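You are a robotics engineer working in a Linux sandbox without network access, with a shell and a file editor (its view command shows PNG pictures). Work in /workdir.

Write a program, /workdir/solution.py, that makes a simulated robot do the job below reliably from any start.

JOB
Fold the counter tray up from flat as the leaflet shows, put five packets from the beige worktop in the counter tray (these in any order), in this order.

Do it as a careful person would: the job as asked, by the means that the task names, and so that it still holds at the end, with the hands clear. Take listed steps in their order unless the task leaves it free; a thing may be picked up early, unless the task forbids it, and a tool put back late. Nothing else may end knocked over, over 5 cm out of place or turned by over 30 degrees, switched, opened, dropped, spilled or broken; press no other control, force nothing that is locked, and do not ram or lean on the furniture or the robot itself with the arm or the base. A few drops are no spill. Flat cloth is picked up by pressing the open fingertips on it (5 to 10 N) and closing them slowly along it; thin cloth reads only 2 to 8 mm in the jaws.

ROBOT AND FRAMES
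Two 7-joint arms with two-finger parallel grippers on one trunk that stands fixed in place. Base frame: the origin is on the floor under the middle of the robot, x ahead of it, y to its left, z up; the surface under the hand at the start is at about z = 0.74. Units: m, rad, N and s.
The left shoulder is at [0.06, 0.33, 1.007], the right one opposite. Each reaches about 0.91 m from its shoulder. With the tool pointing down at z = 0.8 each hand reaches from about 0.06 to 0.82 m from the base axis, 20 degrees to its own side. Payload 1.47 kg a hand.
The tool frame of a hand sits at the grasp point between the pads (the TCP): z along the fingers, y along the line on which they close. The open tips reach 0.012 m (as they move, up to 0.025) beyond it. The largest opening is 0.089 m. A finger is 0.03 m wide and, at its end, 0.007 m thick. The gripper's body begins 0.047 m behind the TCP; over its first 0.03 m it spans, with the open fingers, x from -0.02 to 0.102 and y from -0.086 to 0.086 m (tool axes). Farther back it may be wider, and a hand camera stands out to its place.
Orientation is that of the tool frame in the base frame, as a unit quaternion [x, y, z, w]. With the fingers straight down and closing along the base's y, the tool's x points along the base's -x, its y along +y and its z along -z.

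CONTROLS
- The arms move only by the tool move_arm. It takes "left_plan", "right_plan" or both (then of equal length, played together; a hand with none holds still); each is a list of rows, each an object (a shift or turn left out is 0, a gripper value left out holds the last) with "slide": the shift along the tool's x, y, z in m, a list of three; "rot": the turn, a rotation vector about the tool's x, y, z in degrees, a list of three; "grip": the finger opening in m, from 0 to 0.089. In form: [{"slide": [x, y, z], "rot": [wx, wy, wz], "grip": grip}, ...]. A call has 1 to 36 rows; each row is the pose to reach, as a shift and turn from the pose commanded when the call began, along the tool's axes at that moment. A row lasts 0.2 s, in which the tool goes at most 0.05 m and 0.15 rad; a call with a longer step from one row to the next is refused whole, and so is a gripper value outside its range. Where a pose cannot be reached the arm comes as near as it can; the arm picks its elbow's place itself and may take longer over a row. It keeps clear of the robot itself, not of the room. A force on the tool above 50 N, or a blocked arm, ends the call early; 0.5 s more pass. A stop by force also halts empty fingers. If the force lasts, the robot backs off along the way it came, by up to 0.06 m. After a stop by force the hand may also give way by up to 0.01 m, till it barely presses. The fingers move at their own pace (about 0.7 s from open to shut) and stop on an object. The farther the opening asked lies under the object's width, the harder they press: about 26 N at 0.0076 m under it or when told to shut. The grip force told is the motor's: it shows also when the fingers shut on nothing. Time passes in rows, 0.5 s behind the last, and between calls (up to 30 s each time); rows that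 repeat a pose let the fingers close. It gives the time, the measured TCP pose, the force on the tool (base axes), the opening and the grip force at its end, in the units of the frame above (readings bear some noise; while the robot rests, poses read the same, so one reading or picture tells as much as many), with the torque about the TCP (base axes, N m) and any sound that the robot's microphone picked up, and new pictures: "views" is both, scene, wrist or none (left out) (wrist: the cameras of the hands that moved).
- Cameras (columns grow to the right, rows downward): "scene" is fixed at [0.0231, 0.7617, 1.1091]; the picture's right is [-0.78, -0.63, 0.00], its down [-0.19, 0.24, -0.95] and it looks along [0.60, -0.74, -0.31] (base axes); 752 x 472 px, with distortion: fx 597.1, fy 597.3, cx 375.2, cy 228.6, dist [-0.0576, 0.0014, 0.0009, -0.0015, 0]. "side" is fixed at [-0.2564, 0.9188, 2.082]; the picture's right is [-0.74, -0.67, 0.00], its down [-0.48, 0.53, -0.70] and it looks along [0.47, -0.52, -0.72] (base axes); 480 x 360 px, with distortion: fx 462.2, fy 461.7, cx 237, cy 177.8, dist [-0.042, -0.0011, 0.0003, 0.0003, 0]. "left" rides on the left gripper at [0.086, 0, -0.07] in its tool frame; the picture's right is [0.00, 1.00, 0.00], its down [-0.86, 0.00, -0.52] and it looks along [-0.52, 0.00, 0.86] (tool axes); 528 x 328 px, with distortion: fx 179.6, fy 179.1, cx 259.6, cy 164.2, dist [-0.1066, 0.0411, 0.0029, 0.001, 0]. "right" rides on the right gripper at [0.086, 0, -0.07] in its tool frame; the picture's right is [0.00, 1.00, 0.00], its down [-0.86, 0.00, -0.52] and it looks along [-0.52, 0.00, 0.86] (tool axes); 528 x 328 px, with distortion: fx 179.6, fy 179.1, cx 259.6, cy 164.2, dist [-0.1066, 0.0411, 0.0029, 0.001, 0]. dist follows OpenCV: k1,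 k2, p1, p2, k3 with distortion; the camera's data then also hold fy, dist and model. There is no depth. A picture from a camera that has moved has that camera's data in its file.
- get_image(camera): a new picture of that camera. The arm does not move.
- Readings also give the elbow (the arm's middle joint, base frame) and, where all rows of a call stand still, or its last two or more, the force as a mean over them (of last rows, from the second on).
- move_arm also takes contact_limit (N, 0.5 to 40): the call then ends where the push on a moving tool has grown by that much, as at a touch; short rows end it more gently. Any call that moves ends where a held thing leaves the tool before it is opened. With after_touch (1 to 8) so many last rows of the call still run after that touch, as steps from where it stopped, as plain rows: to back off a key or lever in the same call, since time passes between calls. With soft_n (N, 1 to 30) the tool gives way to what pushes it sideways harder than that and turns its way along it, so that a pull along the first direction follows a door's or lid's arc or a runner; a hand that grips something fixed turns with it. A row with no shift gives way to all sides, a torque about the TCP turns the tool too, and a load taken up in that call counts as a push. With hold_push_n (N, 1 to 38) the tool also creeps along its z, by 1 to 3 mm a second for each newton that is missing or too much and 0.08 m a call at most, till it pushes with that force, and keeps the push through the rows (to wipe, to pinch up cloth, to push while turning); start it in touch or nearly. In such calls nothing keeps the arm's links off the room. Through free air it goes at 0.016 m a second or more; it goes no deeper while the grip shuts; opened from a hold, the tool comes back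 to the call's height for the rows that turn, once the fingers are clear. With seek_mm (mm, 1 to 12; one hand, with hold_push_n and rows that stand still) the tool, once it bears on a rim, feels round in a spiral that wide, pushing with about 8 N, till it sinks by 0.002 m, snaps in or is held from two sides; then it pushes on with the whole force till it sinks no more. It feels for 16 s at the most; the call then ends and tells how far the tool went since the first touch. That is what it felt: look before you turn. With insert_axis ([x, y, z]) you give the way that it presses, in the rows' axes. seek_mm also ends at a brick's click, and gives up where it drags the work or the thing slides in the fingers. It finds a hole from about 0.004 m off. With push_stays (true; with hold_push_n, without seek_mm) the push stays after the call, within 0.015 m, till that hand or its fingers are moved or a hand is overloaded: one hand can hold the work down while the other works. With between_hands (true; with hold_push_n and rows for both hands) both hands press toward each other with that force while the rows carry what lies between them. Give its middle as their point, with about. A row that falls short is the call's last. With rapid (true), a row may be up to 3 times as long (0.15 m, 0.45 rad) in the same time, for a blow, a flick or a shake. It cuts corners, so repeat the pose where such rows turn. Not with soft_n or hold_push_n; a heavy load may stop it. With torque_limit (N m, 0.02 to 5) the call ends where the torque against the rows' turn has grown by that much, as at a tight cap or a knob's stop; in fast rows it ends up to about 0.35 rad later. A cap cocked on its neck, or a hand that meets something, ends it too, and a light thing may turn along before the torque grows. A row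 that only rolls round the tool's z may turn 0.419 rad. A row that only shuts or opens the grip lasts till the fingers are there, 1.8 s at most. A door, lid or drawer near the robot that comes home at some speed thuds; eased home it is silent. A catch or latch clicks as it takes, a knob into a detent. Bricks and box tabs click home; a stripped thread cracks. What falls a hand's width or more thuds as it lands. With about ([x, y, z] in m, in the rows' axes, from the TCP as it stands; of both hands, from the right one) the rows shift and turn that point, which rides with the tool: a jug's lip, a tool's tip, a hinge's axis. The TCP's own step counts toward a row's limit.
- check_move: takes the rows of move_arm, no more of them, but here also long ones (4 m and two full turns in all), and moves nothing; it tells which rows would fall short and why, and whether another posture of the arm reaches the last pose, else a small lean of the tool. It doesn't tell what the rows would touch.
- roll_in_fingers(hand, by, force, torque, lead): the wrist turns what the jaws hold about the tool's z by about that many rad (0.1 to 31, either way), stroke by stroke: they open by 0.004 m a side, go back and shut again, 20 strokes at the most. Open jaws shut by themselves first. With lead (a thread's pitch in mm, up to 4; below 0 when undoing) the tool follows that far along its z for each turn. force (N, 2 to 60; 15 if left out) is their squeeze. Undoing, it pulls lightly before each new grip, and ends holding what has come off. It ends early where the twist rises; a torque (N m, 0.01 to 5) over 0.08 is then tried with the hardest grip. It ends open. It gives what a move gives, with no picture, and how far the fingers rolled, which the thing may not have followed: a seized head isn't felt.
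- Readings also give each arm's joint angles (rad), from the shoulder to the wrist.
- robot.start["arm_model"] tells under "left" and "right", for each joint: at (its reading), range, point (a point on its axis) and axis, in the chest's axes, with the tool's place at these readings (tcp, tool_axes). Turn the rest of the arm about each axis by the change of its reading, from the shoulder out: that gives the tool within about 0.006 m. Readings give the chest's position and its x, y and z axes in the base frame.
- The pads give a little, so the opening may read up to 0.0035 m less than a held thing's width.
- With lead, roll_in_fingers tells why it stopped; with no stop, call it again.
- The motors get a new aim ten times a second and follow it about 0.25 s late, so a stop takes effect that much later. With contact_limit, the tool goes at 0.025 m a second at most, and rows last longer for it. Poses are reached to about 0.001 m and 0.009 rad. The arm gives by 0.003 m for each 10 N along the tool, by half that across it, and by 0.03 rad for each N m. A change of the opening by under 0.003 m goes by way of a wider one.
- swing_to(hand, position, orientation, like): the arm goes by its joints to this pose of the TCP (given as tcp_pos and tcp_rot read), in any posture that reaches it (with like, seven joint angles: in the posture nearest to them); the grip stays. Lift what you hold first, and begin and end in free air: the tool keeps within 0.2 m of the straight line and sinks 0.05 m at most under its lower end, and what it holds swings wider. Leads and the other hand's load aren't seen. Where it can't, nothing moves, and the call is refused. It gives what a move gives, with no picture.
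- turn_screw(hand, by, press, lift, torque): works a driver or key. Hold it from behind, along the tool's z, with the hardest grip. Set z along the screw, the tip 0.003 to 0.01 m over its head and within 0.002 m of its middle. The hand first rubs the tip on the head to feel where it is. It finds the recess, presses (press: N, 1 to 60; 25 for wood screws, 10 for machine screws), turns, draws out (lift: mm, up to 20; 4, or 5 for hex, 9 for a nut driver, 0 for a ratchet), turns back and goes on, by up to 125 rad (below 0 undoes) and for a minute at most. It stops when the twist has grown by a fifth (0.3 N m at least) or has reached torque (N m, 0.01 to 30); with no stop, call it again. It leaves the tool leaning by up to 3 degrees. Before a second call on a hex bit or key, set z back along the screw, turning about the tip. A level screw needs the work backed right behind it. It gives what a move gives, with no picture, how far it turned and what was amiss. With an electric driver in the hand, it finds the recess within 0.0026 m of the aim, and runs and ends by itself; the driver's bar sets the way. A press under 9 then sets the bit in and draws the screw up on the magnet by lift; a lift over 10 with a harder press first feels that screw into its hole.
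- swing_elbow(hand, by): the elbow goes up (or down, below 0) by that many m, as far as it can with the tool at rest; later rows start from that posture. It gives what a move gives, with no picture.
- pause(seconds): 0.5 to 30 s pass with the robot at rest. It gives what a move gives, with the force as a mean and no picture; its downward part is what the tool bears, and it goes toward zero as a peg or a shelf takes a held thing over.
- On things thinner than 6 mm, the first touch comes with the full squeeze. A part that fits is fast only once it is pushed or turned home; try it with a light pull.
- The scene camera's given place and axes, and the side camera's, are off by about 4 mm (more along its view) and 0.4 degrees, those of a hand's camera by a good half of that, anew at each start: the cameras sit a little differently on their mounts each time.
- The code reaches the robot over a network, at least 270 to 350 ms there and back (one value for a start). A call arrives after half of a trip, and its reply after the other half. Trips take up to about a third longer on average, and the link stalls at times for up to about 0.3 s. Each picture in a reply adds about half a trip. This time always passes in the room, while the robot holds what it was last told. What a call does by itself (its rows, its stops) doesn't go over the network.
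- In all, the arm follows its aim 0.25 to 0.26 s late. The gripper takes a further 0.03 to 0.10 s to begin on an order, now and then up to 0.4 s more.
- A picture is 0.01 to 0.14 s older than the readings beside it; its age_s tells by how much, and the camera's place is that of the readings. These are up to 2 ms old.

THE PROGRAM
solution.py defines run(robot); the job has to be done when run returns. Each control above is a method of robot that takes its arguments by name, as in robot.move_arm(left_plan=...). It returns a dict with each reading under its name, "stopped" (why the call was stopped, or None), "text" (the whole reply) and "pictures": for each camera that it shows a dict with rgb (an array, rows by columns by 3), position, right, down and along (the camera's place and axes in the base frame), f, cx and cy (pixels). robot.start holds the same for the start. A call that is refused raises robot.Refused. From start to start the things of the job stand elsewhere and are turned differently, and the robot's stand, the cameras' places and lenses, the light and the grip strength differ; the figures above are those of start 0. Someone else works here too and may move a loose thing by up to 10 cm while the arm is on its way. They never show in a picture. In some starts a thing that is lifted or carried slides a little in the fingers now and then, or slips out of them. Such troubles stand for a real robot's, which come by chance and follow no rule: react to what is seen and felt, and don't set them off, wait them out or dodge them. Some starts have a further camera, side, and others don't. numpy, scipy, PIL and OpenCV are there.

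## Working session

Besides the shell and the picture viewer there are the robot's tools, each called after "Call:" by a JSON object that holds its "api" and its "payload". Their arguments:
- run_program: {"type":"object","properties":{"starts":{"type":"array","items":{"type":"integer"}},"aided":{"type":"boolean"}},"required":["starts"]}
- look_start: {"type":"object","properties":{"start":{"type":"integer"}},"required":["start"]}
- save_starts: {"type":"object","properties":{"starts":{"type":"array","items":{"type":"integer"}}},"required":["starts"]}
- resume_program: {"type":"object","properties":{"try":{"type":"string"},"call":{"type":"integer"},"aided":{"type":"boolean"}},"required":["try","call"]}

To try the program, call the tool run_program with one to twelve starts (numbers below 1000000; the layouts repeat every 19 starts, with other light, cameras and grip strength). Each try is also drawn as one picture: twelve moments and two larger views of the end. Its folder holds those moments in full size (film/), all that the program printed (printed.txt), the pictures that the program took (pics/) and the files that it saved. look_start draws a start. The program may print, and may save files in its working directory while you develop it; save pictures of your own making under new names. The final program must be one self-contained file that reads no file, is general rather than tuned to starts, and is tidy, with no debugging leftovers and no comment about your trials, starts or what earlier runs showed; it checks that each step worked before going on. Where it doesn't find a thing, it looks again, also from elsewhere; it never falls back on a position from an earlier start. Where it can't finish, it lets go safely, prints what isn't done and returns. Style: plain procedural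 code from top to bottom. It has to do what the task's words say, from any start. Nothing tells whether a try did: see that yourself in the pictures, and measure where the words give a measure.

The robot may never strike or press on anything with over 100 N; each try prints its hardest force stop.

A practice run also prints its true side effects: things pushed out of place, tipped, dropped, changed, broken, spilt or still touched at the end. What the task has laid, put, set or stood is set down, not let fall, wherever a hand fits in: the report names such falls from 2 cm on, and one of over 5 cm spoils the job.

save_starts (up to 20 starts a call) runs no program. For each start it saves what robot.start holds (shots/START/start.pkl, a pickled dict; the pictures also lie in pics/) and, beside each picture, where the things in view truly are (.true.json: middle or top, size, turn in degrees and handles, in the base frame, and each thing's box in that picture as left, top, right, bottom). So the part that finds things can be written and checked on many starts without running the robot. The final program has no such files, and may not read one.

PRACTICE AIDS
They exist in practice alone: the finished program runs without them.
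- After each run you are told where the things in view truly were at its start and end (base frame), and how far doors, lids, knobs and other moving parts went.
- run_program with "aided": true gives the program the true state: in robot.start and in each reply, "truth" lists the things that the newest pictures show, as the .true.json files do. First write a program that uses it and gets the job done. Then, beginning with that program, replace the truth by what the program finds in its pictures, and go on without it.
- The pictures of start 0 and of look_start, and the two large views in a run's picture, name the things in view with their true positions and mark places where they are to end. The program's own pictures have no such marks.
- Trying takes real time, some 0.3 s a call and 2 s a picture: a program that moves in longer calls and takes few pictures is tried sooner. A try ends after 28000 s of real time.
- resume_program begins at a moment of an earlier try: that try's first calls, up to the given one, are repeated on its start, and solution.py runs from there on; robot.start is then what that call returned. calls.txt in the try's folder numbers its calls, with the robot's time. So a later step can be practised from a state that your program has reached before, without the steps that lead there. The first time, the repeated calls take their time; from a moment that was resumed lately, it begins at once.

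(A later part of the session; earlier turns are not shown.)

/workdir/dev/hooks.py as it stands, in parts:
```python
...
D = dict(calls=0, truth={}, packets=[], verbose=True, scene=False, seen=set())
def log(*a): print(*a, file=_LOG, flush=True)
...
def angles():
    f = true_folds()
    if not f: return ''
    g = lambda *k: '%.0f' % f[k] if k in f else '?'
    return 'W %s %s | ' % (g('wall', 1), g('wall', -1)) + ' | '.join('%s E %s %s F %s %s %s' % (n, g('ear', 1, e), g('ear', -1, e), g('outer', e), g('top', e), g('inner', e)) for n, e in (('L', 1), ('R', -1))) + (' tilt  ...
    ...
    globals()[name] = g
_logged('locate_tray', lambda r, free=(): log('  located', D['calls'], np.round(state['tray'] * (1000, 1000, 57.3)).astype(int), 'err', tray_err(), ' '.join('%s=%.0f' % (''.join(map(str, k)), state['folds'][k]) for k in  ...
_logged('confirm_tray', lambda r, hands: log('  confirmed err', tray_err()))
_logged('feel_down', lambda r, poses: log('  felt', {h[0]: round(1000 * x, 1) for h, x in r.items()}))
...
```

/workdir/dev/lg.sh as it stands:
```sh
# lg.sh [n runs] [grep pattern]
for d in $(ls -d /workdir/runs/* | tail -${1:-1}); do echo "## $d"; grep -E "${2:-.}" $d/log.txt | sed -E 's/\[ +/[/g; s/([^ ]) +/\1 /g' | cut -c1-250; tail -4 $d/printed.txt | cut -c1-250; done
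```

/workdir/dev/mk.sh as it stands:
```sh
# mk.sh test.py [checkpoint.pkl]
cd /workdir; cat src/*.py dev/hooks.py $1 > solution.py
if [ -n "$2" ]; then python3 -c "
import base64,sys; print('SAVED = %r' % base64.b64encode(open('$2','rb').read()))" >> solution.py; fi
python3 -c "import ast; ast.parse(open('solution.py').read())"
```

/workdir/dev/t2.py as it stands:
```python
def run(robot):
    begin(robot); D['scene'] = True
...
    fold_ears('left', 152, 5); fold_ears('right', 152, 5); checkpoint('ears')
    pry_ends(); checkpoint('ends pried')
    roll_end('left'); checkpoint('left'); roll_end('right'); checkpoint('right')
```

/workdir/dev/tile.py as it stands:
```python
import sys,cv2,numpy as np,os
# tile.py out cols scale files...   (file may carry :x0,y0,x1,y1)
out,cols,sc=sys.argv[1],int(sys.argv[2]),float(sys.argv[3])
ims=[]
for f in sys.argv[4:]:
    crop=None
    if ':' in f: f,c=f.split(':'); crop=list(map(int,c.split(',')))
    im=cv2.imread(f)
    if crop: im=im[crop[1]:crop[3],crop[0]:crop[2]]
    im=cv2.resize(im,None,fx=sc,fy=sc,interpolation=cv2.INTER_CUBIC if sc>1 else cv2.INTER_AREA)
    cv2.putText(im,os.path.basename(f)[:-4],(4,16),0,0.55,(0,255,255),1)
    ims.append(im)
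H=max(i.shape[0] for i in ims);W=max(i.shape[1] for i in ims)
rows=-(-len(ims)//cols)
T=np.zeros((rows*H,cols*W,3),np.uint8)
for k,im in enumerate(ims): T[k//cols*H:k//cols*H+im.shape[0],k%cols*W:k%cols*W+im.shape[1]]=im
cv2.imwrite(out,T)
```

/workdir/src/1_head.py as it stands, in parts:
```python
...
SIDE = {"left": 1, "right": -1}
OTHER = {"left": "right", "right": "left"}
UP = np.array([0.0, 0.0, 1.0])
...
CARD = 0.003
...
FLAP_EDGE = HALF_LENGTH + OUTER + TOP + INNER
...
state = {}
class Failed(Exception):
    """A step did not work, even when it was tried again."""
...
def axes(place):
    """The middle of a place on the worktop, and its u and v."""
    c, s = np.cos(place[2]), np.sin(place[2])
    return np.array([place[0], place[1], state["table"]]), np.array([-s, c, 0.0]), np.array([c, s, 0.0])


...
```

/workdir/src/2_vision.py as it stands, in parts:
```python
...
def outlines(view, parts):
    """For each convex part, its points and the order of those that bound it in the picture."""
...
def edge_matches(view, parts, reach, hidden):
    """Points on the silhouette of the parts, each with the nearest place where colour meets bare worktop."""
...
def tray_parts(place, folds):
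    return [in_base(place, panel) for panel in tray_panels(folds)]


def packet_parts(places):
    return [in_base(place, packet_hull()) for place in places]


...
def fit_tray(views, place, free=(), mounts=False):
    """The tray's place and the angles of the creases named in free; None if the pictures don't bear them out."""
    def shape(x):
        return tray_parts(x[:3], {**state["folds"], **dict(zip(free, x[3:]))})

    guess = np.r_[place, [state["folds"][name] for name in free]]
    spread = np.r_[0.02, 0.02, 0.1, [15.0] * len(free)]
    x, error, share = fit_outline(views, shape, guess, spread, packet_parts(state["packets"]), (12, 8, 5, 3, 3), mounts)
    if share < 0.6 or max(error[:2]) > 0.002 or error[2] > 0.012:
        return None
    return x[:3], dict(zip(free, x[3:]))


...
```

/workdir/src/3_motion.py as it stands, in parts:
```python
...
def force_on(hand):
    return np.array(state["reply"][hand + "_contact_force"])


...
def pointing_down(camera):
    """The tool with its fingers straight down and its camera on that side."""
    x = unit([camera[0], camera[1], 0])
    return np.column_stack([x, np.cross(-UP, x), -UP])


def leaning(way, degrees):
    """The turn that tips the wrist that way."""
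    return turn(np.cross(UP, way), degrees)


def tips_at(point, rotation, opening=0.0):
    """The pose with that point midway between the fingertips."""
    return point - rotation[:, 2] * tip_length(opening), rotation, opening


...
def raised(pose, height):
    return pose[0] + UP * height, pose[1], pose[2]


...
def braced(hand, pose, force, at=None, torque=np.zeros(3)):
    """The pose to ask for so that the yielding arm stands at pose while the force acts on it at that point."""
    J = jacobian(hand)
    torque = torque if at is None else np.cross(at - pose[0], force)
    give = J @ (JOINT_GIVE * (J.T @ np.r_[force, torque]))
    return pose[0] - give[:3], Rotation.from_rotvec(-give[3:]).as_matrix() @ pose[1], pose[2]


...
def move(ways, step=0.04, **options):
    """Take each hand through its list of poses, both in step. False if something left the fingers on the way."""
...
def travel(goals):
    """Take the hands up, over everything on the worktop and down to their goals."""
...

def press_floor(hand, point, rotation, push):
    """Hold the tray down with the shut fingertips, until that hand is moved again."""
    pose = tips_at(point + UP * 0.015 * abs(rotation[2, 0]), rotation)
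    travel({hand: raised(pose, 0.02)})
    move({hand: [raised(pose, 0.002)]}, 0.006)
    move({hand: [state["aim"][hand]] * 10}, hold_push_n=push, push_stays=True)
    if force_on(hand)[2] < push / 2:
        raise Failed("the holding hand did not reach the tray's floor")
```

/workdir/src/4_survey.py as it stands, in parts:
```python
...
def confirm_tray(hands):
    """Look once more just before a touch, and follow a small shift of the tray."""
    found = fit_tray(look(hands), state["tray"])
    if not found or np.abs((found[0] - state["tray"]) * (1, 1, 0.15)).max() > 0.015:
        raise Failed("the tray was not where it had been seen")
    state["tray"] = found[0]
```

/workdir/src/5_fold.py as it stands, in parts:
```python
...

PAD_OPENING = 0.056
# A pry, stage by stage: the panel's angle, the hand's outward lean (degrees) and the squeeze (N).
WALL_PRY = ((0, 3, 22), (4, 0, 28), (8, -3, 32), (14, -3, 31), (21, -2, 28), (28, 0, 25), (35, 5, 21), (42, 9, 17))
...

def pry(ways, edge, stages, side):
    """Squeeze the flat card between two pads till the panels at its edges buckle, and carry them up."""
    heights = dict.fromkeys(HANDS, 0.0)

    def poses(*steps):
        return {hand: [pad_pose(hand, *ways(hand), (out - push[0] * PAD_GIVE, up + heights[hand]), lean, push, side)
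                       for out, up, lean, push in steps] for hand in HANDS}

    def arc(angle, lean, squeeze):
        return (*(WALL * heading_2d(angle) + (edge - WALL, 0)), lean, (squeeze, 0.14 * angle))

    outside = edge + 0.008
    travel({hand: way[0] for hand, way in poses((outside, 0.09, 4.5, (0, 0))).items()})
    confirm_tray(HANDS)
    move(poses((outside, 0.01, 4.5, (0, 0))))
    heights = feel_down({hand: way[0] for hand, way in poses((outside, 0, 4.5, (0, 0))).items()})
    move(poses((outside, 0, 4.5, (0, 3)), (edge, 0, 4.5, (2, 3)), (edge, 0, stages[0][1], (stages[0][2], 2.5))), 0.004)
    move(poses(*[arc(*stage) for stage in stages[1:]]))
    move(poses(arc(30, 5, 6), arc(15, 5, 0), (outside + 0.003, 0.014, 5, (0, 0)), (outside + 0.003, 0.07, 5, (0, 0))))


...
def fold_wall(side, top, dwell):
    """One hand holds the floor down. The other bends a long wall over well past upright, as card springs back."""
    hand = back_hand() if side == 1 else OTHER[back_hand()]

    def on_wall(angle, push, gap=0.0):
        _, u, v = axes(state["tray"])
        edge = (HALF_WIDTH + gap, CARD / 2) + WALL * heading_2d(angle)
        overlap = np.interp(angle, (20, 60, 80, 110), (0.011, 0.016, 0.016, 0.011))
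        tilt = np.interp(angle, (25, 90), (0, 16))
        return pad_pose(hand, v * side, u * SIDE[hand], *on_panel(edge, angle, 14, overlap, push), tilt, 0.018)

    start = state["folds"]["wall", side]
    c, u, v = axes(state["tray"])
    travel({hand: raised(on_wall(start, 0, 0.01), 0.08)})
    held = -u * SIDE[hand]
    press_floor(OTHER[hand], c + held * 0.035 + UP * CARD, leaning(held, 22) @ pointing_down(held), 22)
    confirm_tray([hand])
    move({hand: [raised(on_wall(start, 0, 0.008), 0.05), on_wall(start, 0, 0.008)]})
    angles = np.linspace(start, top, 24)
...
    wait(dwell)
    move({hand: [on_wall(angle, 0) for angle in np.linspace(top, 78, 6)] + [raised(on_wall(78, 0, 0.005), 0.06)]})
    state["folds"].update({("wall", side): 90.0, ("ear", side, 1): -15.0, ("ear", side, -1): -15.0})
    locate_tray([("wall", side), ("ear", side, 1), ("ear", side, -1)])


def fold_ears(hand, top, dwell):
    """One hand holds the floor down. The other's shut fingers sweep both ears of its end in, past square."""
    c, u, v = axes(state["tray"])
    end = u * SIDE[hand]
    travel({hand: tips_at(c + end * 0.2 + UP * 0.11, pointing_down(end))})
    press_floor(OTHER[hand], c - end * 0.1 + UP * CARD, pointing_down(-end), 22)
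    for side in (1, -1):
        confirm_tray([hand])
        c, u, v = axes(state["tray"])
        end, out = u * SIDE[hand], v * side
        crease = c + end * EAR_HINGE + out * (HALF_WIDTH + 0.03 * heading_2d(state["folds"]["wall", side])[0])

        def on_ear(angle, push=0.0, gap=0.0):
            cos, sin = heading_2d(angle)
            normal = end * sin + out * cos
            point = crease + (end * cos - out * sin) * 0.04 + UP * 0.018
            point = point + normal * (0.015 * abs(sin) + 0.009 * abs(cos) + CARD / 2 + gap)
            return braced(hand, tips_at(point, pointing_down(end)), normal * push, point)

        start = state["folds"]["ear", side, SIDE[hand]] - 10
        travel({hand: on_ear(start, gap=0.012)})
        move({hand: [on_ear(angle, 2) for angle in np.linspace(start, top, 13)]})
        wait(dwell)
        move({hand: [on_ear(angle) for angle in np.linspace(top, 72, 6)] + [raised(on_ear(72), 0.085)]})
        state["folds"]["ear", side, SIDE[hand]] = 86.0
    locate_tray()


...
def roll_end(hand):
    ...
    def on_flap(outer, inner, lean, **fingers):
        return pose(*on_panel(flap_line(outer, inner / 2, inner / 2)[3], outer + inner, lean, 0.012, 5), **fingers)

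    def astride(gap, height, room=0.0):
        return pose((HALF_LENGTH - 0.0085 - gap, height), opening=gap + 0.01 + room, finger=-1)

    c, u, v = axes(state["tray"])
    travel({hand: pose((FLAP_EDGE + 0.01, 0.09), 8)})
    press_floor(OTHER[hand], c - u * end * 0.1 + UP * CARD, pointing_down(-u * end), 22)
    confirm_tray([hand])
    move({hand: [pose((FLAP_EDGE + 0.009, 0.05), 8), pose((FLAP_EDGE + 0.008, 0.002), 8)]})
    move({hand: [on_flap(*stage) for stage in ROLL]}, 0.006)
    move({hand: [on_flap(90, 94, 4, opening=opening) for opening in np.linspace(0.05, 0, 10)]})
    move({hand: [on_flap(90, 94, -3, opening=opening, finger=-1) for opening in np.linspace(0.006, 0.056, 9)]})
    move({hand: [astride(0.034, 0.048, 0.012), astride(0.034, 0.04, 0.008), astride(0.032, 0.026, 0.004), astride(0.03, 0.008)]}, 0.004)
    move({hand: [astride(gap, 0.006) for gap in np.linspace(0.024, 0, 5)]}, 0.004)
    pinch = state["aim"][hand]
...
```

Call:
{"api": "resume_program", "payload": {"try": "035_start10", "call": 32, "aided": true}}

```text
start 10: the program crashed; ended at 127 s after 31 calls; force stops 1, the hardest at 50 N; side effects: counter tray is still touched; picture: runs/039_start10/film.png
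truly, at the start (base frame, m): counter tray middle [0.509, -0.016, 0.741], turned 104.0 degrees; packet middle [0.417, 0.362, 0.76], turned -96.0 degrees; counter tray inside top [0.505, -0.016, 0.743], turned 104.0 degrees; packet middle [0.512, 0.327, 0.76], turned -85.0 degrees; packet middle [0.624, -0.371, 0.76], turned -84.0 degrees; packet middle [0.706, 0.231, 0.76], turned -80.0 degrees; packet middle [0.433, -0.336, 0.76], turned -100.0 degrees; counter tray right inner wall middle [0.453, 0.217, 0.741], turned to 0.0 degrees (shut 90.0, open 0.0); counter tray right wall top middle [0.46, 0.188, 0.741], turned to 0.0 degrees (shut 90.0, open 0.0); counter tray right outer wall middle [0.467, 0.159, 0.741], turned to 0.0 degrees (shut 90.0, open 0.0); counter tray right front ear middle [0.565, 0.187, 0.741], turned to 0.0 degrees (shut 90.0, open 0.0); counter tray left back ear middle [0.453, -0.219, 0.741], turned to 0.0 degrees (shut 90.0, open 0.0); counter tray left outer wall middle [0.551, -0.191, 0.741], turned to 0.0 degrees (shut 90.0, open 0.0); counter tray right back ear middle [0.367, 0.14, 0.741], turned to 0.0 degrees (shut 90.0, open 0.0); counter tray back wall middle [0.409, -0.04, 0.741], turned to 0.0 degrees (shut 90.0, open 0.0); counter tray left wall top middle [0.558, -0.22, 0.741], turned to 0.0 degrees (shut 90.0, open 0.0)
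truly, at the end (base frame, m): counter tray middle [0.525, -0.012, 0.744], turned 109.0 degrees; packet middle [0.417, 0.362, 0.76], turned -96.0 degrees; counter tray inside top [0.521, -0.013, 0.746], turned 109.0 degrees; packet middle [0.512, 0.327, 0.76], turned -85.0 degrees; packet middle [0.624, -0.371, 0.76], turned -84.0 degrees; packet middle [0.706, 0.231, 0.76], turned -80.0 degrees; packet middle [0.433, -0.336, 0.76], turned -100.0 degrees; counter tray back wall middle [0.431, -0.044, 0.761], turned to 30.3 degrees (shut 90.0, open 0.0); counter tray front wall middle [0.597, 0.013, 0.768], turned to 93.3 degrees (shut 90.0, open 0.0); counter tray right outer wall middle [0.467, 0.158, 0.744], turned to 0.3 degrees (shut 90.0, open 0.0); counter tray right front ear middle [0.558, 0.187, 0.767], turned to -35.8 degrees (shut 90.0, open 0.0); counter tray right back ear middle [0.373, 0.131, 0.761], turned to -0.0 degrees (shut 90.0, open 0.0); counter tray right wall top middle [0.457, 0.187, 0.745], turned to -0.0 degrees (shut 90.0, open 0.0); counter tray left back ear middle [0.492, -0.218, 0.761], turned to -0.0 degrees (shut 90.0, open 0.0); counter tray right inner wall middle [0.447, 0.215, 0.745], turned to -0.0 degrees (shut 90.0, open 0.0); counter tray left outer wall middle [0.583, -0.182, 0.744], turned to 0.2 degrees (shut 90.0, open 0.0)
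truly, parts that move: counter tray right inner wall turns from 90 (shut) to 0 (open) degrees: 0 at the start, 0 to 0 on the way, -0 at the end; counter tray right wall top turns from 90 (shut) to 0 (open) degrees: 0 at the start, 0 to 0 on the way, -0 at the end; counter tray right outer wall turns from 90 (shut) to 0 (open) degrees: 0 at the start, 0 to 0.3 on the way, 0.3 at the end; counter tray right front ear turns from 90 (shut) to 0 (open) degrees: 0 at the start, -65.1 to 0 on the way, -35.8 at the end; counter tray left back ear turns from 90 (shut) to 0 (open) degrees: 0 at the start, 0 to 0 on the way, -0 at the end; counter tray left outer wall turns from 90 (shut) to 0 (open) degrees: 0 at the start, 0 to 0.4 on the way, 0.2 at the end; counter tray right back ear turns from 90 (shut) to 0 (open) degrees: 0 at the start, 0 to 0 on the way, -0 at the end; counter tray back wall turns from 90 (shut) to 0 (open) degrees: 0 at the start, 0 to 30.3 on the way, 30.3 at the end
Traceback (most recent call last):
  File "solution.py", line 834, in run
    fold_wall(1, 148, 30); fold_wall(-1, 148, 30); checkpoint('walls')
                           ~~~~~~~~~^^^^^^^^^^^^^
  File "solution.py", line 668, in fold_wall
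    move({hand: [on_wall(angle, np.interp(angle, (start, start + 12, 130, 150), (1, 8, 8, 17))) for angle in angles]}, 0.004)
    ~~~~^^^^^^^^^^^^^^^^^^^^^^^^^^^^^^^^^^^^^^^^^^^^^^^^^^^^^^^^^^^^^^^^^^^^^^^^^^^^^^^^^^^^^^^^^^^^^^^^^^^^^^^^^^^^^^^^^^^^^
  File "solution.py", line 806, in move
    try: return _move(ways, step, **options)
                ~~~~~^^^^^^^^^^^^^^^^^^^^^^^
  File "solution.py", line 471, in move
    raise Failed(stopped)
<run_path>.Failed: stopped in row 20 (left hand): the force on the tool passed its limit at 50 N (the readings are from after the stop); the commanded pose is now the measured one
```

```bash
cd /workdir; sh dev/lg.sh | sed -E 's/F -?0 -?0 -?0//g' | grep -vE "confirmed|press_floor"
```

```text
## /workdir/runs/039_start10
   42 fold_wall:17 l e[-0.1 0.6 -0.3] f[0 0 0] g56 | r e f[-4 -4 22] g0 W 12 16 | L E 0 0  | R E 0 0 
   45 fold_wall:19 l e[-3.2 11.5 14.9] f[-2 10 17] g58 | r e f[-3 -6 22] g0 W 144 16 | L E -19 0  | R E -19 -0 
   48 fold_wall:21 l e[-0.8 0.5 -0.2] f[0 0 1] g56 | r e f[-3 -6 22] g0 W 94 16 | L E -36 0  | R E -36 -0 
  located 52 [506 -12 15] err [0.7 -0.4 0.3] wall1=93 ear11=-37 ear1-1=-37 || W 94 16 | L E -36 0  | R E -36 -0 
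   61 fold_wall:17 l e f[5 -3 21] g0 | r e[1.2 0.7 -0.9] f[0 0 0] g56 W 94 16 | L E -36 -0  | R E -36 -0 
      STOP 62 stopped in row 20 (left hand): the force on the tool passed its limit at 50 N (the readings are from after the stop); the commande
   63 fold_wall:19 l e f[0 3 4] g0 | r e[4.4 -61. 6.8] f[-2 -1 -1] g56 W 93 30 | L E -36 -0  | R E -36 -0  tilt 2
                ~~~~~^^^^^^^^^^^^^^^^^^^^^^^
  File "solution.py", line 471, in move
    raise Failed(stopped)
<run_path>.Failed: stopped in row 20 (left hand): the force on the tool passed its limit at 50 N (the readings are from after the stop); the commanded pose is now the measured one
```

```bash
cd /workdir; ls runs/039_start10/pics | tail -8; tail -5 runs/039_start10/calls.txt; grep -E "confirmed|press" runs/039_start10/log.txt | cut -c1-100; python3 dev/tile.py tmp/a.png 2 1.6 $(ls runs/039_start10/pics/*scene.png | tail -2 | sed 's/$/:200,100,620,400/')
```

```text
071_scene.json
071_scene.png
072_right.json
072_right.png
074_scene.json
074_scene.png
076_scene.json
076_scene.png
59 119.6 s get_image
60 121.3 s move_arm
61 121.7 s get_image
62 126.5 s move_arm
63 126.8 s get_image
   37 press_floor:4 r e[-0.4 0.3 -0.5] f[0 0 0] g0 W 12 16 | L E 0 0 F 0 -0 -0 | R E 0 0 F 0 -0 -0
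   39 press_floor:5 r e[2.3 3.8 -2.7] f[-4 -5 22] g0 W 12 16 | L E 0 0 F 0 -0 -0 | R E 0 0 F 0 -0 -0
  confirmed err [ 1.5 -2.1 -0.4]
   56 press_floor:4 l e[-0.2 -0.2 -0.1] f[0 0 0] g0 W 94 16 | L E -36 -0 F 0 -0 -0 | R E -36 -0 F 0 
   58 press_floor:5 l e[-5.5 2.8 -2.7] f[6 -4 20] g0 W 94 16 | L E -36 -0 F 0 -0 -0 | R E -36 -0 F 0
  confirmed err [-0.5 -0.7 -0.5]
```

View /workdir/tmp/a.png

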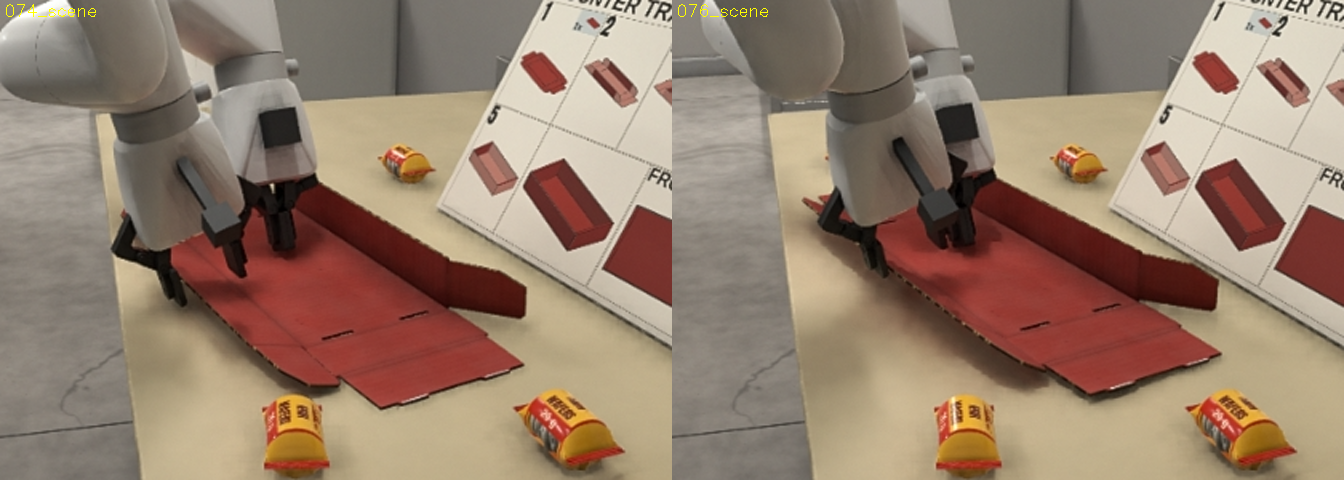

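```bash
cd /workdir; python3 - <<'E'
p='/workdir/src/3_motion.py'; s=open(p).read()
a=s.index("def press_floor")
s=s[:a]+'''def press_floor(hand, point, rotation, pull):
    """Hold the tray down with the shut fingertips, pulling on it with that force, until that hand is moved again."""
    pose = tips_at(point + UP * 0.015 * abs(rotation[2, 0]), rotation)
    travel({hand: raised(pose, 0.02)})
    move({hand: [raised(pose, 0.002), pose, braced(hand, pose, UP * HOLD * 0.9 - pull, point)]}, 0.005)
    move({hand: [state["aim"][hand]] * 8}, hold_push_n=HOLD, push_stays=True)
    if force_on(hand)[2] < HOLD / 2:
        raise Failed("the holding hand did not reach the tray's floor")
'''
open(p,'w').write(s)
p='/workdir/src/5_fold.py'; s=open(p).read()
s=s.replace("PAD_OPENING = 0.056\n","PAD_OPENING, HOLD = 0.056, 25\n")
s=s.replace("pointing_down(held), 22)","pointing_down(held), v * side * 5)").replace("pointing_down(-end), 22)","pointing_down(-end), 0)").replace("pointing_down(-u * end), 22)","pointing_down(-u * end), u * end * 3)")
s=s.replace("(start, start + 12, 130, 150), (1, 8, 8, 17)","(start, start + 10, 50, 130, 150), (1, 5, 8, 8, 17)")
open(p,'w').write(s)
E
sh dev/mk.sh dev/t2.py runs/035_start10/cp_32.pkl
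```

```text
(no output)
```

Call:
{"api": "resume_program", "payload": {"try": "035_start10", "call": 32, "aided": true}}

```text
start 10: the program crashed; ended at 120 s after 27 calls; force stops 0; side effects: counter tray is still touched; picture: runs/040_start10/film.png
truly, at the start (base frame, m): counter tray middle [0.509, -0.016, 0.741], turned 104.0 degrees; packet middle [0.417, 0.362, 0.76], turned -96.0 degrees; counter tray inside top [0.505, -0.016, 0.743], turned 104.0 degrees; packet middle [0.512, 0.327, 0.76], turned -85.0 degrees; packet middle [0.624, -0.371, 0.76], turned -84.0 degrees; packet middle [0.706, 0.231, 0.76], turned -80.0 degrees; packet middle [0.433, -0.336, 0.76], turned -100.0 degrees; counter tray right inner wall middle [0.453, 0.217, 0.741], turned to 0.0 degrees (shut 90.0, open 0.0); counter tray right wall top middle [0.46, 0.188, 0.741], turned to 0.0 degrees (shut 90.0, open 0.0); counter tray right outer wall middle [0.467, 0.159, 0.741], turned to 0.0 degrees (shut 90.0, open 0.0); counter tray right front ear middle [0.565, 0.187, 0.741], turned to 0.0 degrees (shut 90.0, open 0.0); counter tray left back ear middle [0.453, -0.219, 0.741], turned to 0.0 degrees (shut 90.0, open 0.0); counter tray left outer wall middle [0.551, -0.191, 0.741], turned to 0.0 degrees (shut 90.0, open 0.0); counter tray right back ear middle [0.367, 0.14, 0.741], turned to 0.0 degrees (shut 90.0, open 0.0); counter tray back wall middle [0.409, -0.04, 0.741], turned to 0.0 degrees (shut 90.0, open 0.0); counter tray left wall top middle [0.558, -0.22, 0.741], turned to 0.0 degrees (shut 90.0, open 0.0)
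truly, at the end (base frame, m): counter tray middle [0.503, -0.017, 0.741], turned 104.0 degrees; packet middle [0.417, 0.362, 0.76], turned -96.0 degrees; counter tray inside top [0.499, -0.018, 0.743], turned 104.0 degrees; packet middle [0.512, 0.327, 0.76], turned -85.0 degrees; packet middle [0.624, -0.371, 0.76], turned -84.0 degrees; packet middle [0.706, 0.231, 0.76], turned -80.0 degrees; packet middle [0.433, -0.336, 0.76], turned -100.0 degrees; counter tray front wall middle [0.576, 0.002, 0.768], turned to 94.1 degrees (shut 90.0, open 0.0); counter tray back wall middle [0.404, -0.042, 0.749], turned to 16.2 degrees (shut 90.0, open 0.0); counter tray right outer wall middle [0.459, 0.158, 0.741], turned to 0.0 degrees (shut 90.0, open 0.0); counter tray right front ear middle [0.552, 0.178, 0.768], turned to -37.7 degrees (shut 90.0, open 0.0); counter tray right wall top middle [0.451, 0.187, 0.742], turned to -0.0 degrees (shut 90.0, open 0.0); counter tray right back ear middle [0.36, 0.137, 0.749], turned to -0.0 degrees (shut 90.0, open 0.0); counter tray left back ear middle [0.451, -0.22, 0.749], turned to -0.0 degrees (shut 90.0, open 0.0); counter tray right inner wall middle [0.444, 0.215, 0.742], turned to -0.0 degrees (shut 90.0, open 0.0); counter tray left outer wall middle [0.548, -0.191, 0.742], turned to 0.1 degrees (shut 90.0, open 0.0)
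truly, parts that move: counter tray right inner wall turns from 90 (shut) to 0 (open) degrees: 0 at the start, 0 to 0 on the way, -0 at the end; counter tray right wall top turns from 90 (shut) to 0 (open) degrees: 0 at the start, 0 to 0 on the way, -0 at the end; counter tray right outer wall turns from 90 (shut) to 0 (open) degrees: 0 at the start, 0 to 0.1 on the way, 0 at the end; counter tray right front ear turns from 90 (shut) to 0 (open) degrees: 0 at the start, -67.4 to 0 on the way, -37.7 at the end; counter tray left back ear turns from 90 (shut) to 0 (open) degrees: 0 at the start, 0 to 0 on the way, -0 at the end; counter tray left outer wall turns from 90 (shut) to 0 (open) degrees: 0 at the start, 0 to 0.4 on the way, 0.1 at the end; counter tray right back ear turns from 90 (shut) to 0 (open) degrees: 0 at the start, 0 to 0 on the way, -0 at the end; counter tray back wall turns from 90 (shut) to 0 (open) degrees: 0 at the start, 0 to 16.2 on the way, 16.2 at the end
Traceback (most recent call last):
  File "solution.py", line 834, in run
    fold_wall(1, 148, 30); fold_wall(-1, 148, 30); checkpoint('walls')
                           ~~~~~~~~~^^^^^^^^^^^^^
  File "solution.py", line 665, in fold_wall
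    confirm_tray([hand])
    ~~~~~~~~~~~~^^^^^^^^
  File "solution.py", line 815, in g
    r = f(*a, **k); after(r, *a, **k); return r
  File "solution.py", line 580, in confirm_tray
    raise Failed("the tray was not where it had been seen")
<run_path>.Failed: the tray was not where it had been seen
```

```bash
cd /workdir; sh dev/lg.sh | sed -E 's/F -?0 -?0 -?0//g' | grep -vE "confirmed|press_floor:4"
```

```text
## /workdir/runs/040_start10
   39 press_floor:5 r e[2.4 4.9 10.4] f[0 -4 27] g0 W 12 16 | L E 0 0  | R E 0 0 
   42 fold_wall:17 l e[0.8 0.3 -0.9] f[0 0 0] g56 | r e f[-1 -4 27] g0 W 12 16 | L E 0 0  | R E 0 0 
   45 fold_wall:19 l e[-3.3 12.5 15.4] f[-2 9 17] g58 | r e f[0 -6 28] g0 W 145 16 | L E -21 0  | R E -21 -0 
   48 fold_wall:21 l e[0. -0.1 0. ] f[0 0 0] g56 | r e f[0 -6 28] g0 W 94 16 | L E -38 0  | R E -38 -0 
  located 52 [505 -18 14] err [0.7 -1. 0.3] wall1=93 ear11=-39 ear1-1=-38 || W 94 16 | L E -38 0  | R E -38 -0 
   58 press_floor:5 l e[-4.2 7.5 12.6] f[2 2 25] g0 W 94 16 | L E -38 -0  | R E -38 -0 
    r = f(*a, **k); after(r, *a, **k); return r
  File "solution.py", line 580, in confirm_tray
    raise Failed("the tray was not where it had been seen")
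<run_path>.Failed: the tray was not where it had been seen
```

```bash
cd /workdir; cat >> dev/hooks.py <<'E'
_fit_outline = fit_outline
def fit_outline(*a, **k):
    r = _fit_outline(*a, **k); D['fit'] = 'share %.2f sd %s' % (r[2], r[1][:3] * (1000, 1000, 57.3)); return r
_fit_tray = fit_tray
def fit_tray(views, place, free=(), mounts=False):
    r = _fit_tray(views, place, free, mounts)
    if r is None or D.get('dump'):
        log('  NOFIT' if r is None else '  dump', D['calls'], D['fit'], angles())
        pickle.dump((views, place, free, {k: v for k, v in state.items() if k not in ('robot', 'reply')}, D['truth']), open('fit_%d.pkl' % D['calls'], 'wb'))
    return r
E
sed -i "s/log('  confirmed err', tray_err())/log('  confirmed err', tray_err(), D['fit'])/; s/'err', tray_err(), ' '.join/'err', tray_err(), D['fit'], ' '.join/" dev/hooks.py
cat > dev/showfit.py <<'E'
import sys,pickle
exec(open('/workdir/src/1_head.py').read()+open('/workdir/src/2_vision.py').read())
np.set_printoptions(precision=3,suppress=True,linewidth=200)
views,place,free,st,truth=pickle.load(open(sys.argv[1],'rb')); state.update(st)
shape=lambda x: tray_parts(x[:3],{**state['folds'],**dict(zip(free,x[3:]))})
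guess=np.r_[place,[state['folds'][n] for n in free]]
x,err,share=fit_outline(views,shape,guess,np.r_[.02,.02,.1,[15.]*len(free)],packet_parts(state['packets']),(12,8,5,3,3))
print(guess,x,err,share,truth.get('counter tray'))
ims=[]
for v in views:
    im=np.dstack([v['table']*120+v['bright']*.3,v['bright']*.6+v['yellow']*100,v['colour']*200+v['bright']*.2]).clip(0,255).astype(np.uint8)
    im=cv2.resize(im,None,fx=2,fy=2)
    for _,px,o in outlines(v,shape(x)+packet_parts(state['packets'])): cv2.polylines(im,[np.round(px[o]*2+.5).astype(np.int32)],True,(255,255,255),1)
    m=edge_matches(v,shape(x),3,np.zeros_like(v['table']))
    if m:
        for g in m['goal']: cv2.circle(im,tuple(np.round(g*2+.5).astype(int)),1,(0,255,0),-1)
    ims.append(im[:570])
cv2.imwrite('/workdir/tmp/a.png',np.vstack(ims))
E
sh dev/mk.sh dev/t2.py runs/035_start10/cp_32.pkl
```

```text
(no output)
```

Call:
{"api": "resume_program", "payload": {"try": "035_start10", "call": 32, "aided": true}}

```text
start 10: the program crashed; ended at 122 s after 27 calls; force stops 0; side effects: counter tray is still touched; picture: runs/041_start10/film.png
truly, at the start (base frame, m): counter tray middle [0.509, -0.016, 0.741], turned 104.0 degrees; packet middle [0.417, 0.362, 0.76], turned -96.0 degrees; counter tray inside top [0.505, -0.016, 0.743], turned 104.0 degrees; packet middle [0.512, 0.327, 0.76], turned -85.0 degrees; packet middle [0.624, -0.371, 0.76], turned -84.0 degrees; packet middle [0.706, 0.231, 0.76], turned -80.0 degrees; packet middle [0.433, -0.336, 0.76], turned -100.0 degrees; counter tray right inner wall middle [0.453, 0.217, 0.741], turned to 0.0 degrees (shut 90.0, open 0.0); counter tray right wall top middle [0.46, 0.188, 0.741], turned to 0.0 degrees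 (shut 90.0, open 0.0); counter tray right outer wall middle [0.467, 0.159, 0.741], turned to 0.0 degrees (shut 90.0, open 0.0); counter tray right front ear middle [0.565, 0.187, 0.741], turned to 0.0 degrees (shut 90.0, open 0.0); counter tray left back ear middle [0.453, -0.219, 0.741], turned to 0.0 degrees (shut 90.0, open 0.0); counter tray left outer wall middle [0.551, -0.191, 0.741], turned to 0.0 degrees (shut 90.0, open 0.0); counter tray right back ear middle [0.367, 0.14, 0.741], turned to 0.0 degrees (shut 90.0, open 0.0); counter tray back wall middle [0.409, -0.04, 0.741], turned to 0.0 degrees (shut 90.0, open 0.0); counter tray left wall top middle [0.558, -0.22, 0.741], turned to 0.0 degrees (shut 90.0, open 0.0)
truly, at the end (base frame, m): counter tray middle [0.502, -0.019, 0.741], turned 104.0 degrees; packet middle [0.417, 0.362, 0.76], turned -96.0 degrees; counter tray inside top [0.498, -0.02, 0.743], turned 104.0 degrees; packet middle [0.512, 0.327, 0.76], turned -85.0 degrees; packet middle [0.624, -0.371, 0.76], turned -84.0 degrees; packet middle [0.706, 0.231, 0.76], turned -80.0 degrees; packet middle [0.433, -0.336, 0.76], turned -100.0 degrees; counter tray front wall middle [0.574, -0.001, 0.768], turned to 93.8 degrees (shut 90.0, open 0.0); counter tray back wall middle [0.403, -0.044, 0.749], turned to 16.2 degrees (shut 90.0, open 0.0); counter tray right outer wall middle [0.457, 0.155, 0.742], turned to 0.0 degrees (shut 90.0, open 0.0); counter tray right front ear middle [0.551, 0.177, 0.768], turned to -36.9 degrees (shut 90.0, open 0.0); counter tray right wall top middle [0.45, 0.184, 0.742], turned to -0.0 degrees (shut 90.0, open 0.0); counter tray right back ear middle [0.359, 0.135, 0.749], turned to -0.0 degrees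 (shut 90.0, open 0.0); counter tray left back ear middle [0.45, -0.222, 0.749], turned to -0.0 degrees (shut 90.0, open 0.0); counter tray right inner wall middle [0.443, 0.213, 0.742], turned to -0.0 degrees (shut 90.0, open 0.0); counter tray left outer wall middle [0.546, -0.193, 0.742], turned to 0.1 degrees (shut 90.0, open 0.0)
truly, parts that move: counter tray right inner wall turns from 90 (shut) to 0 (open) degrees: 0 at the start, 0 to 0 on the way, -0 at the end; counter tray right wall top turns from 90 (shut) to 0 (open) degrees: 0 at the start, 0 to 0 on the way, -0 at the end; counter tray right outer wall turns from 90 (shut) to 0 (open) degrees: 0 at the start, 0 to 0.1 on the way, 0 at the end; counter tray right front ear turns from 90 (shut) to 0 (open) degrees: 0 at the start, -66.1 to 0 on the way, -36.9 at the end; counter tray left back ear turns from 90 (shut) to 0 (open) degrees: 0 at the start, 0 to 0 on the way, -0 at the end; counter tray left outer wall turns from 90 (shut) to 0 (open) degrees: 0 at the start, 0 to 0.4 on the way, 0.1 at the end; counter tray right back ear turns from 90 (shut) to 0 (open) degrees: 0 at the start, 0 to 0 on the way, -0 at the end; counter tray back wall turns from 90 (shut) to 0 (open) degrees: 0 at the start, 0 to 16.2 on the way, 16.2 at the end
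Traceback (most recent call last):
  File "solution.py", line 844, in run
    fold_wall(1, 148, 30); fold_wall(-1, 148, 30); checkpoint('walls')
                           ~~~~~~~~~^^^^^^^^^^^^^
  File "solution.py", line 665, in fold_wall
    confirm_tray([hand])
    ~~~~~~~~~~~~^^^^^^^^
  File "solution.py", line 815, in g
    r = f(*a, **k); after(r, *a, **k); return r
  File "solution.py", line 580, in confirm_tray
    raise Failed("the tray was not where it had been seen")
<run_path>.Failed: the tray was not where it had been seen
```

```bash
cd /workdir; sh dev/lg.sh | sed -E 's/F -?0 -?0 -?0//g' | grep -vE "press_floor:4"
```

```text
## /workdir/runs/041_start10
   39 press_floor:5 r e[2.7 4.8 10.4] f[0 -5 26] g0 W 12 16 | L E 0 0  | R E 0 0 
  confirmed err [1.9 -1.5 -0.3] share 0.98 sd [0.5 1.8 0.1]
   42 fold_wall:17 l e[0.5 0.1 -1.1] f[0 -1 1] g56 | r e f[0 -4 26] g0 W 12 16 | L E 0 0  | R E 0 0 
   45 fold_wall:19 l e[-2.9 12.3 15.1] f[-2 11 17] g58 | r e f[1 -6 26] g0 W 144 16 | L E -20 0  | R E -20 -0 
   48 fold_wall:21 l e[-0.3 0.2 -0.7] f[0 0 0] g56 | r e f[0 -6 27] g0 W 94 16 | L E -37 0  | R E -37 -0 
  located 52 [503 -20 14] err [-0.2 -1.1 0.2] share 0.90 sd [0.3 0.3 0.1] wall1=93 ear11=-37 ear1-1=-38 || W 94 16 | L E -37 0  | R E -37 -0 
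   58 press_floor:5 l e[-4.5 7.9 12.8] f[3 1 26] g0 W 94 16 | L E -37 -0  | R E -37 -0 
  NOFIT 59 share 0.97 sd [0.5 2. 0.1] W 94 16 | L E -37 -0  | R E -37 -0 
    r = f(*a, **k); after(r, *a, **k); return r
  File "solution.py", line 580, in confirm_tray
    raise Failed("the tray was not where it had been seen")
<run_path>.Failed: the tray was not where it had been seen
```

```bash
cd /workdir; python3 - <<'E'
p='/workdir/src/3_motion.py'; s=open(p).read()
a=s.index("\n\ndef press_floor")
s=s[:a]
open(p,'w').write(s)
p='/workdir/src/5_fold.py'; s=open(p).read()
s=s.replace('''def pry(ways,''','''def hold_tray(hand, along, tilt=0, pull=0):
    """Press the floor down with the shut fingertips, pulling on it with that force, until that hand is moved again."""
    c, u, _ = axes(state["tray"])
    end = u * SIDE[hand]
    point = c + end * along + UP * (CARD + 0.015 * np.sin(np.radians(tilt)))
    pose = tips_at(point, leaning(end, tilt) @ pointing_down(end))
    travel({hand: raised(pose, 0.075)})
    confirm_tray([OTHER[hand]])
    move({hand: [raised(pose, 0.015)]}, 0.02)
    move({hand: [raised(pose, 0.002), pose, braced(hand, pose, UP * HOLD * 0.9 - pull, point)]}, 0.005)
    move({hand: [state["aim"][hand]] * 8}, hold_push_n=HOLD, push_stays=True)
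    if force_on(hand)[2] < HOLD / 2:
        raise Failed("the holding hand did not reach the tray's floor")
    confirm_tray([OTHER[hand]])


def pry(ways,''')
s=s.replace('''    c, u, v = axes(state["tray"])
    travel({hand: raised(on_wall(start, 0, 0.01), 0.08)})
    held = -u * SIDE[hand]
    press_floor(OTHER[hand], c + held * 0.035 + UP * CARD, leaning(held, 22) @ pointing_down(held), v * side * 5)
    confirm_tray([hand])
    move({hand: [raised(on_wall(start, 0, 0.008), 0.05), on_wall(start, 0, 0.008)]})
''','''    hold_tray(OTHER[hand], 0.035, 22, axes(state["tray"])[2] * side * 5)
    travel({hand: raised(on_wall(start, 0, 0.008), 0.02)})
    move({hand: [on_wall(start, 0, 0.008)]}, 0.01)
''')
s=s.replace('''    c, u, v = axes(state["tray"])
    end = u * SIDE[hand]
    travel({hand: tips_at(c + end * 0.2 + UP * 0.11, pointing_down(end))})
    press_floor(OTHER[hand], c - end * 0.1 + UP * CARD, pointing_down(-end), 0)
    for side in (1, -1):
        confirm_tray([hand])
        c, u, v = axes(state["tray"])
''','''    hold_tray(OTHER[hand], 0.1)
    c, u, v = axes(state["tray"])
    for side in (1, -1):
''')
s=s.replace('''    c, u, v = axes(state["tray"])
    travel({hand: pose((FLAP_EDGE + 0.01, 0.09), 8)})
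    press_floor(OTHER[hand], c - u * end * 0.1 + UP * CARD, pointing_down(-u * end), u * end * 3)
    confirm_tray([hand])
    move({hand: [pose((FLAP_EDGE + 0.009, 0.05), 8), pose((FLAP_EDGE + 0.008, 0.002), 8)]})
''','''    hold_tray(OTHER[hand], 0.1, 0, axes(state["tray"])[1] * end * 3)
    travel({hand: pose((FLAP_EDGE + 0.008, 0.02), 8)})
    move({hand: [pose((FLAP_EDGE + 0.008, 0.002), 8)]}, 0.01)
''')
open(p,'w').write(s)
p='/workdir/src/2_vision.py'; s=open(p).read()
s=s.replace("max(error[:2]) > 0.002 or","max(error[:2]) > 0.003 or")
open(p,'w').write(s)
E
sh dev/mk.sh dev/t2.py runs/035_start10/cp_32.pkl
```

```text
(no output)
```

Call:
{"api": "resume_program", "payload": {"try": "035_start10", "call": 32, "aided": true}}

```text
start 10: the program ran to its end; ended at 432 s after 195 calls; force stops 0; side effects: none; picture: runs/042_start10/film.png
truly, at the start (base frame, m): counter tray middle [0.509, -0.016, 0.741], turned 104.0 degrees; packet middle [0.417, 0.362, 0.76], turned -96.0 degrees; counter tray inside top [0.505, -0.016, 0.743], turned 104.0 degrees; packet middle [0.512, 0.327, 0.76], turned -85.0 degrees; packet middle [0.624, -0.371, 0.76], turned -84.0 degrees; packet middle [0.706, 0.231, 0.76], turned -80.0 degrees; packet middle [0.433, -0.336, 0.76], turned -100.0 degrees; counter tray right inner wall middle [0.453, 0.217, 0.741], turned to 0.0 degrees (shut 90.0, open 0.0); counter tray right wall top middle [0.46, 0.188, 0.741], turned to 0.0 degrees (shut 90.0, open 0.0); counter tray right outer wall middle [0.467, 0.159, 0.741], turned to 0.0 degrees (shut 90.0, open 0.0); counter tray right front ear middle [0.565, 0.187, 0.741], turned to 0.0 degrees (shut 90.0, open 0.0); counter tray left back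 ear middle [0.453, -0.219, 0.741], turned to 0.0 degrees (shut 90.0, open 0.0); counter tray left outer wall middle [0.551, -0.191, 0.741], turned to 0.0 degrees (shut 90.0, open 0.0); counter tray right back ear middle [0.367, 0.14, 0.741], turned to 0.0 degrees (shut 90.0, open 0.0); counter tray back wall middle [0.409, -0.04, 0.741], turned to 0.0 degrees (shut 90.0, open 0.0); counter tray left wall top middle [0.558, -0.22, 0.741], turned to 0.0 degrees (shut 90.0, open 0.0)
truly, at the end (base frame, m): counter tray middle [0.48, -0.021, 0.741], turned 104.0 degrees; packet middle [0.417, 0.362, 0.76], turned -96.0 degrees; counter tray inside top [0.476, -0.022, 0.743], turned 104.0 degrees; packet middle [0.512, 0.327, 0.76], turned -85.0 degrees; packet middle [0.624, -0.371, 0.76], turned -84.0 degrees; packet middle [0.706, 0.231, 0.76], turned -80.0 degrees; packet middle [0.433, -0.336, 0.76], turned -100.0 degrees; counter tray left wall top middle [0.517, -0.166, 0.795], turned to 88.3 degrees (shut 90.0, open 0.0); counter tray right wall top middle [0.442, 0.125, 0.794], turned to 92.3 degrees (shut 90.0, open 0.0); counter tray left outer wall middle [0.518, -0.169, 0.768], turned to 89.4 degrees (shut 90.0, open 0.0); counter tray left inner wall middle [0.516, -0.162, 0.769], turned to 90.9 degrees (shut 90.0, open 0.0); counter tray right outer wall middle [0.442, 0.128, 0.768], turned to 89.5 degrees (shut 90.0, open 0.0); counter tray right inner wall middle [0.443, 0.121, 0.768], turned to 87.0 degrees (shut 90.0, open 0.0); counter tray left front ear middle [0.559, -0.155, 0.768], turned to 89.6 degrees (shut 90.0, open 0.0); counter tray right front ear middle [0.484, 0.136, 0.768], turned to 89.6 degrees (shut 90.0, open 0.0); counter tray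 left back ear middle [0.476, -0.177, 0.768], turned to 89.6 degrees (shut 90.0, open 0.0)
truly, parts that move: counter tray right inner wall turns from 90 (shut) to 0 (open) degrees: 0 at the start, 0 to 100.9 on the way, 87 at the end; counter tray right wall top turns from 90 (shut) to 0 (open) degrees: 0 at the start, 0 to 97.4 on the way, 92.3 at the end; counter tray right outer wall turns from 90 (shut) to 0 (open) degrees: 0 at the start, -0.1 to 90.6 on the way, 89.5 at the end; counter tray right front ear turns from 90 (shut) to 0 (open) degrees: 0 at the start, -62.6 to 152.6 on the way, 89.6 at the end; counter tray left back ear turns from 90 (shut) to 0 (open) degrees: 0 at the start, -12.9 to 152.6 on the way, 89.6 at the end; counter tray left outer wall turns from 90 (shut) to 0 (open) degrees: 0 at the start, -0.1 to 90.5 on the way, 89.4 at the end; counter tray right back ear turns from 90 (shut) to 0 (open) degrees: 0 at the start, -12.9 to 152.5 on the way, 89.6 at the end; counter tray back wall turns from 90 (shut) to 0 (open) degrees: 0 at the start, 0 to 140.9 on the way, 85.4 at the end
```

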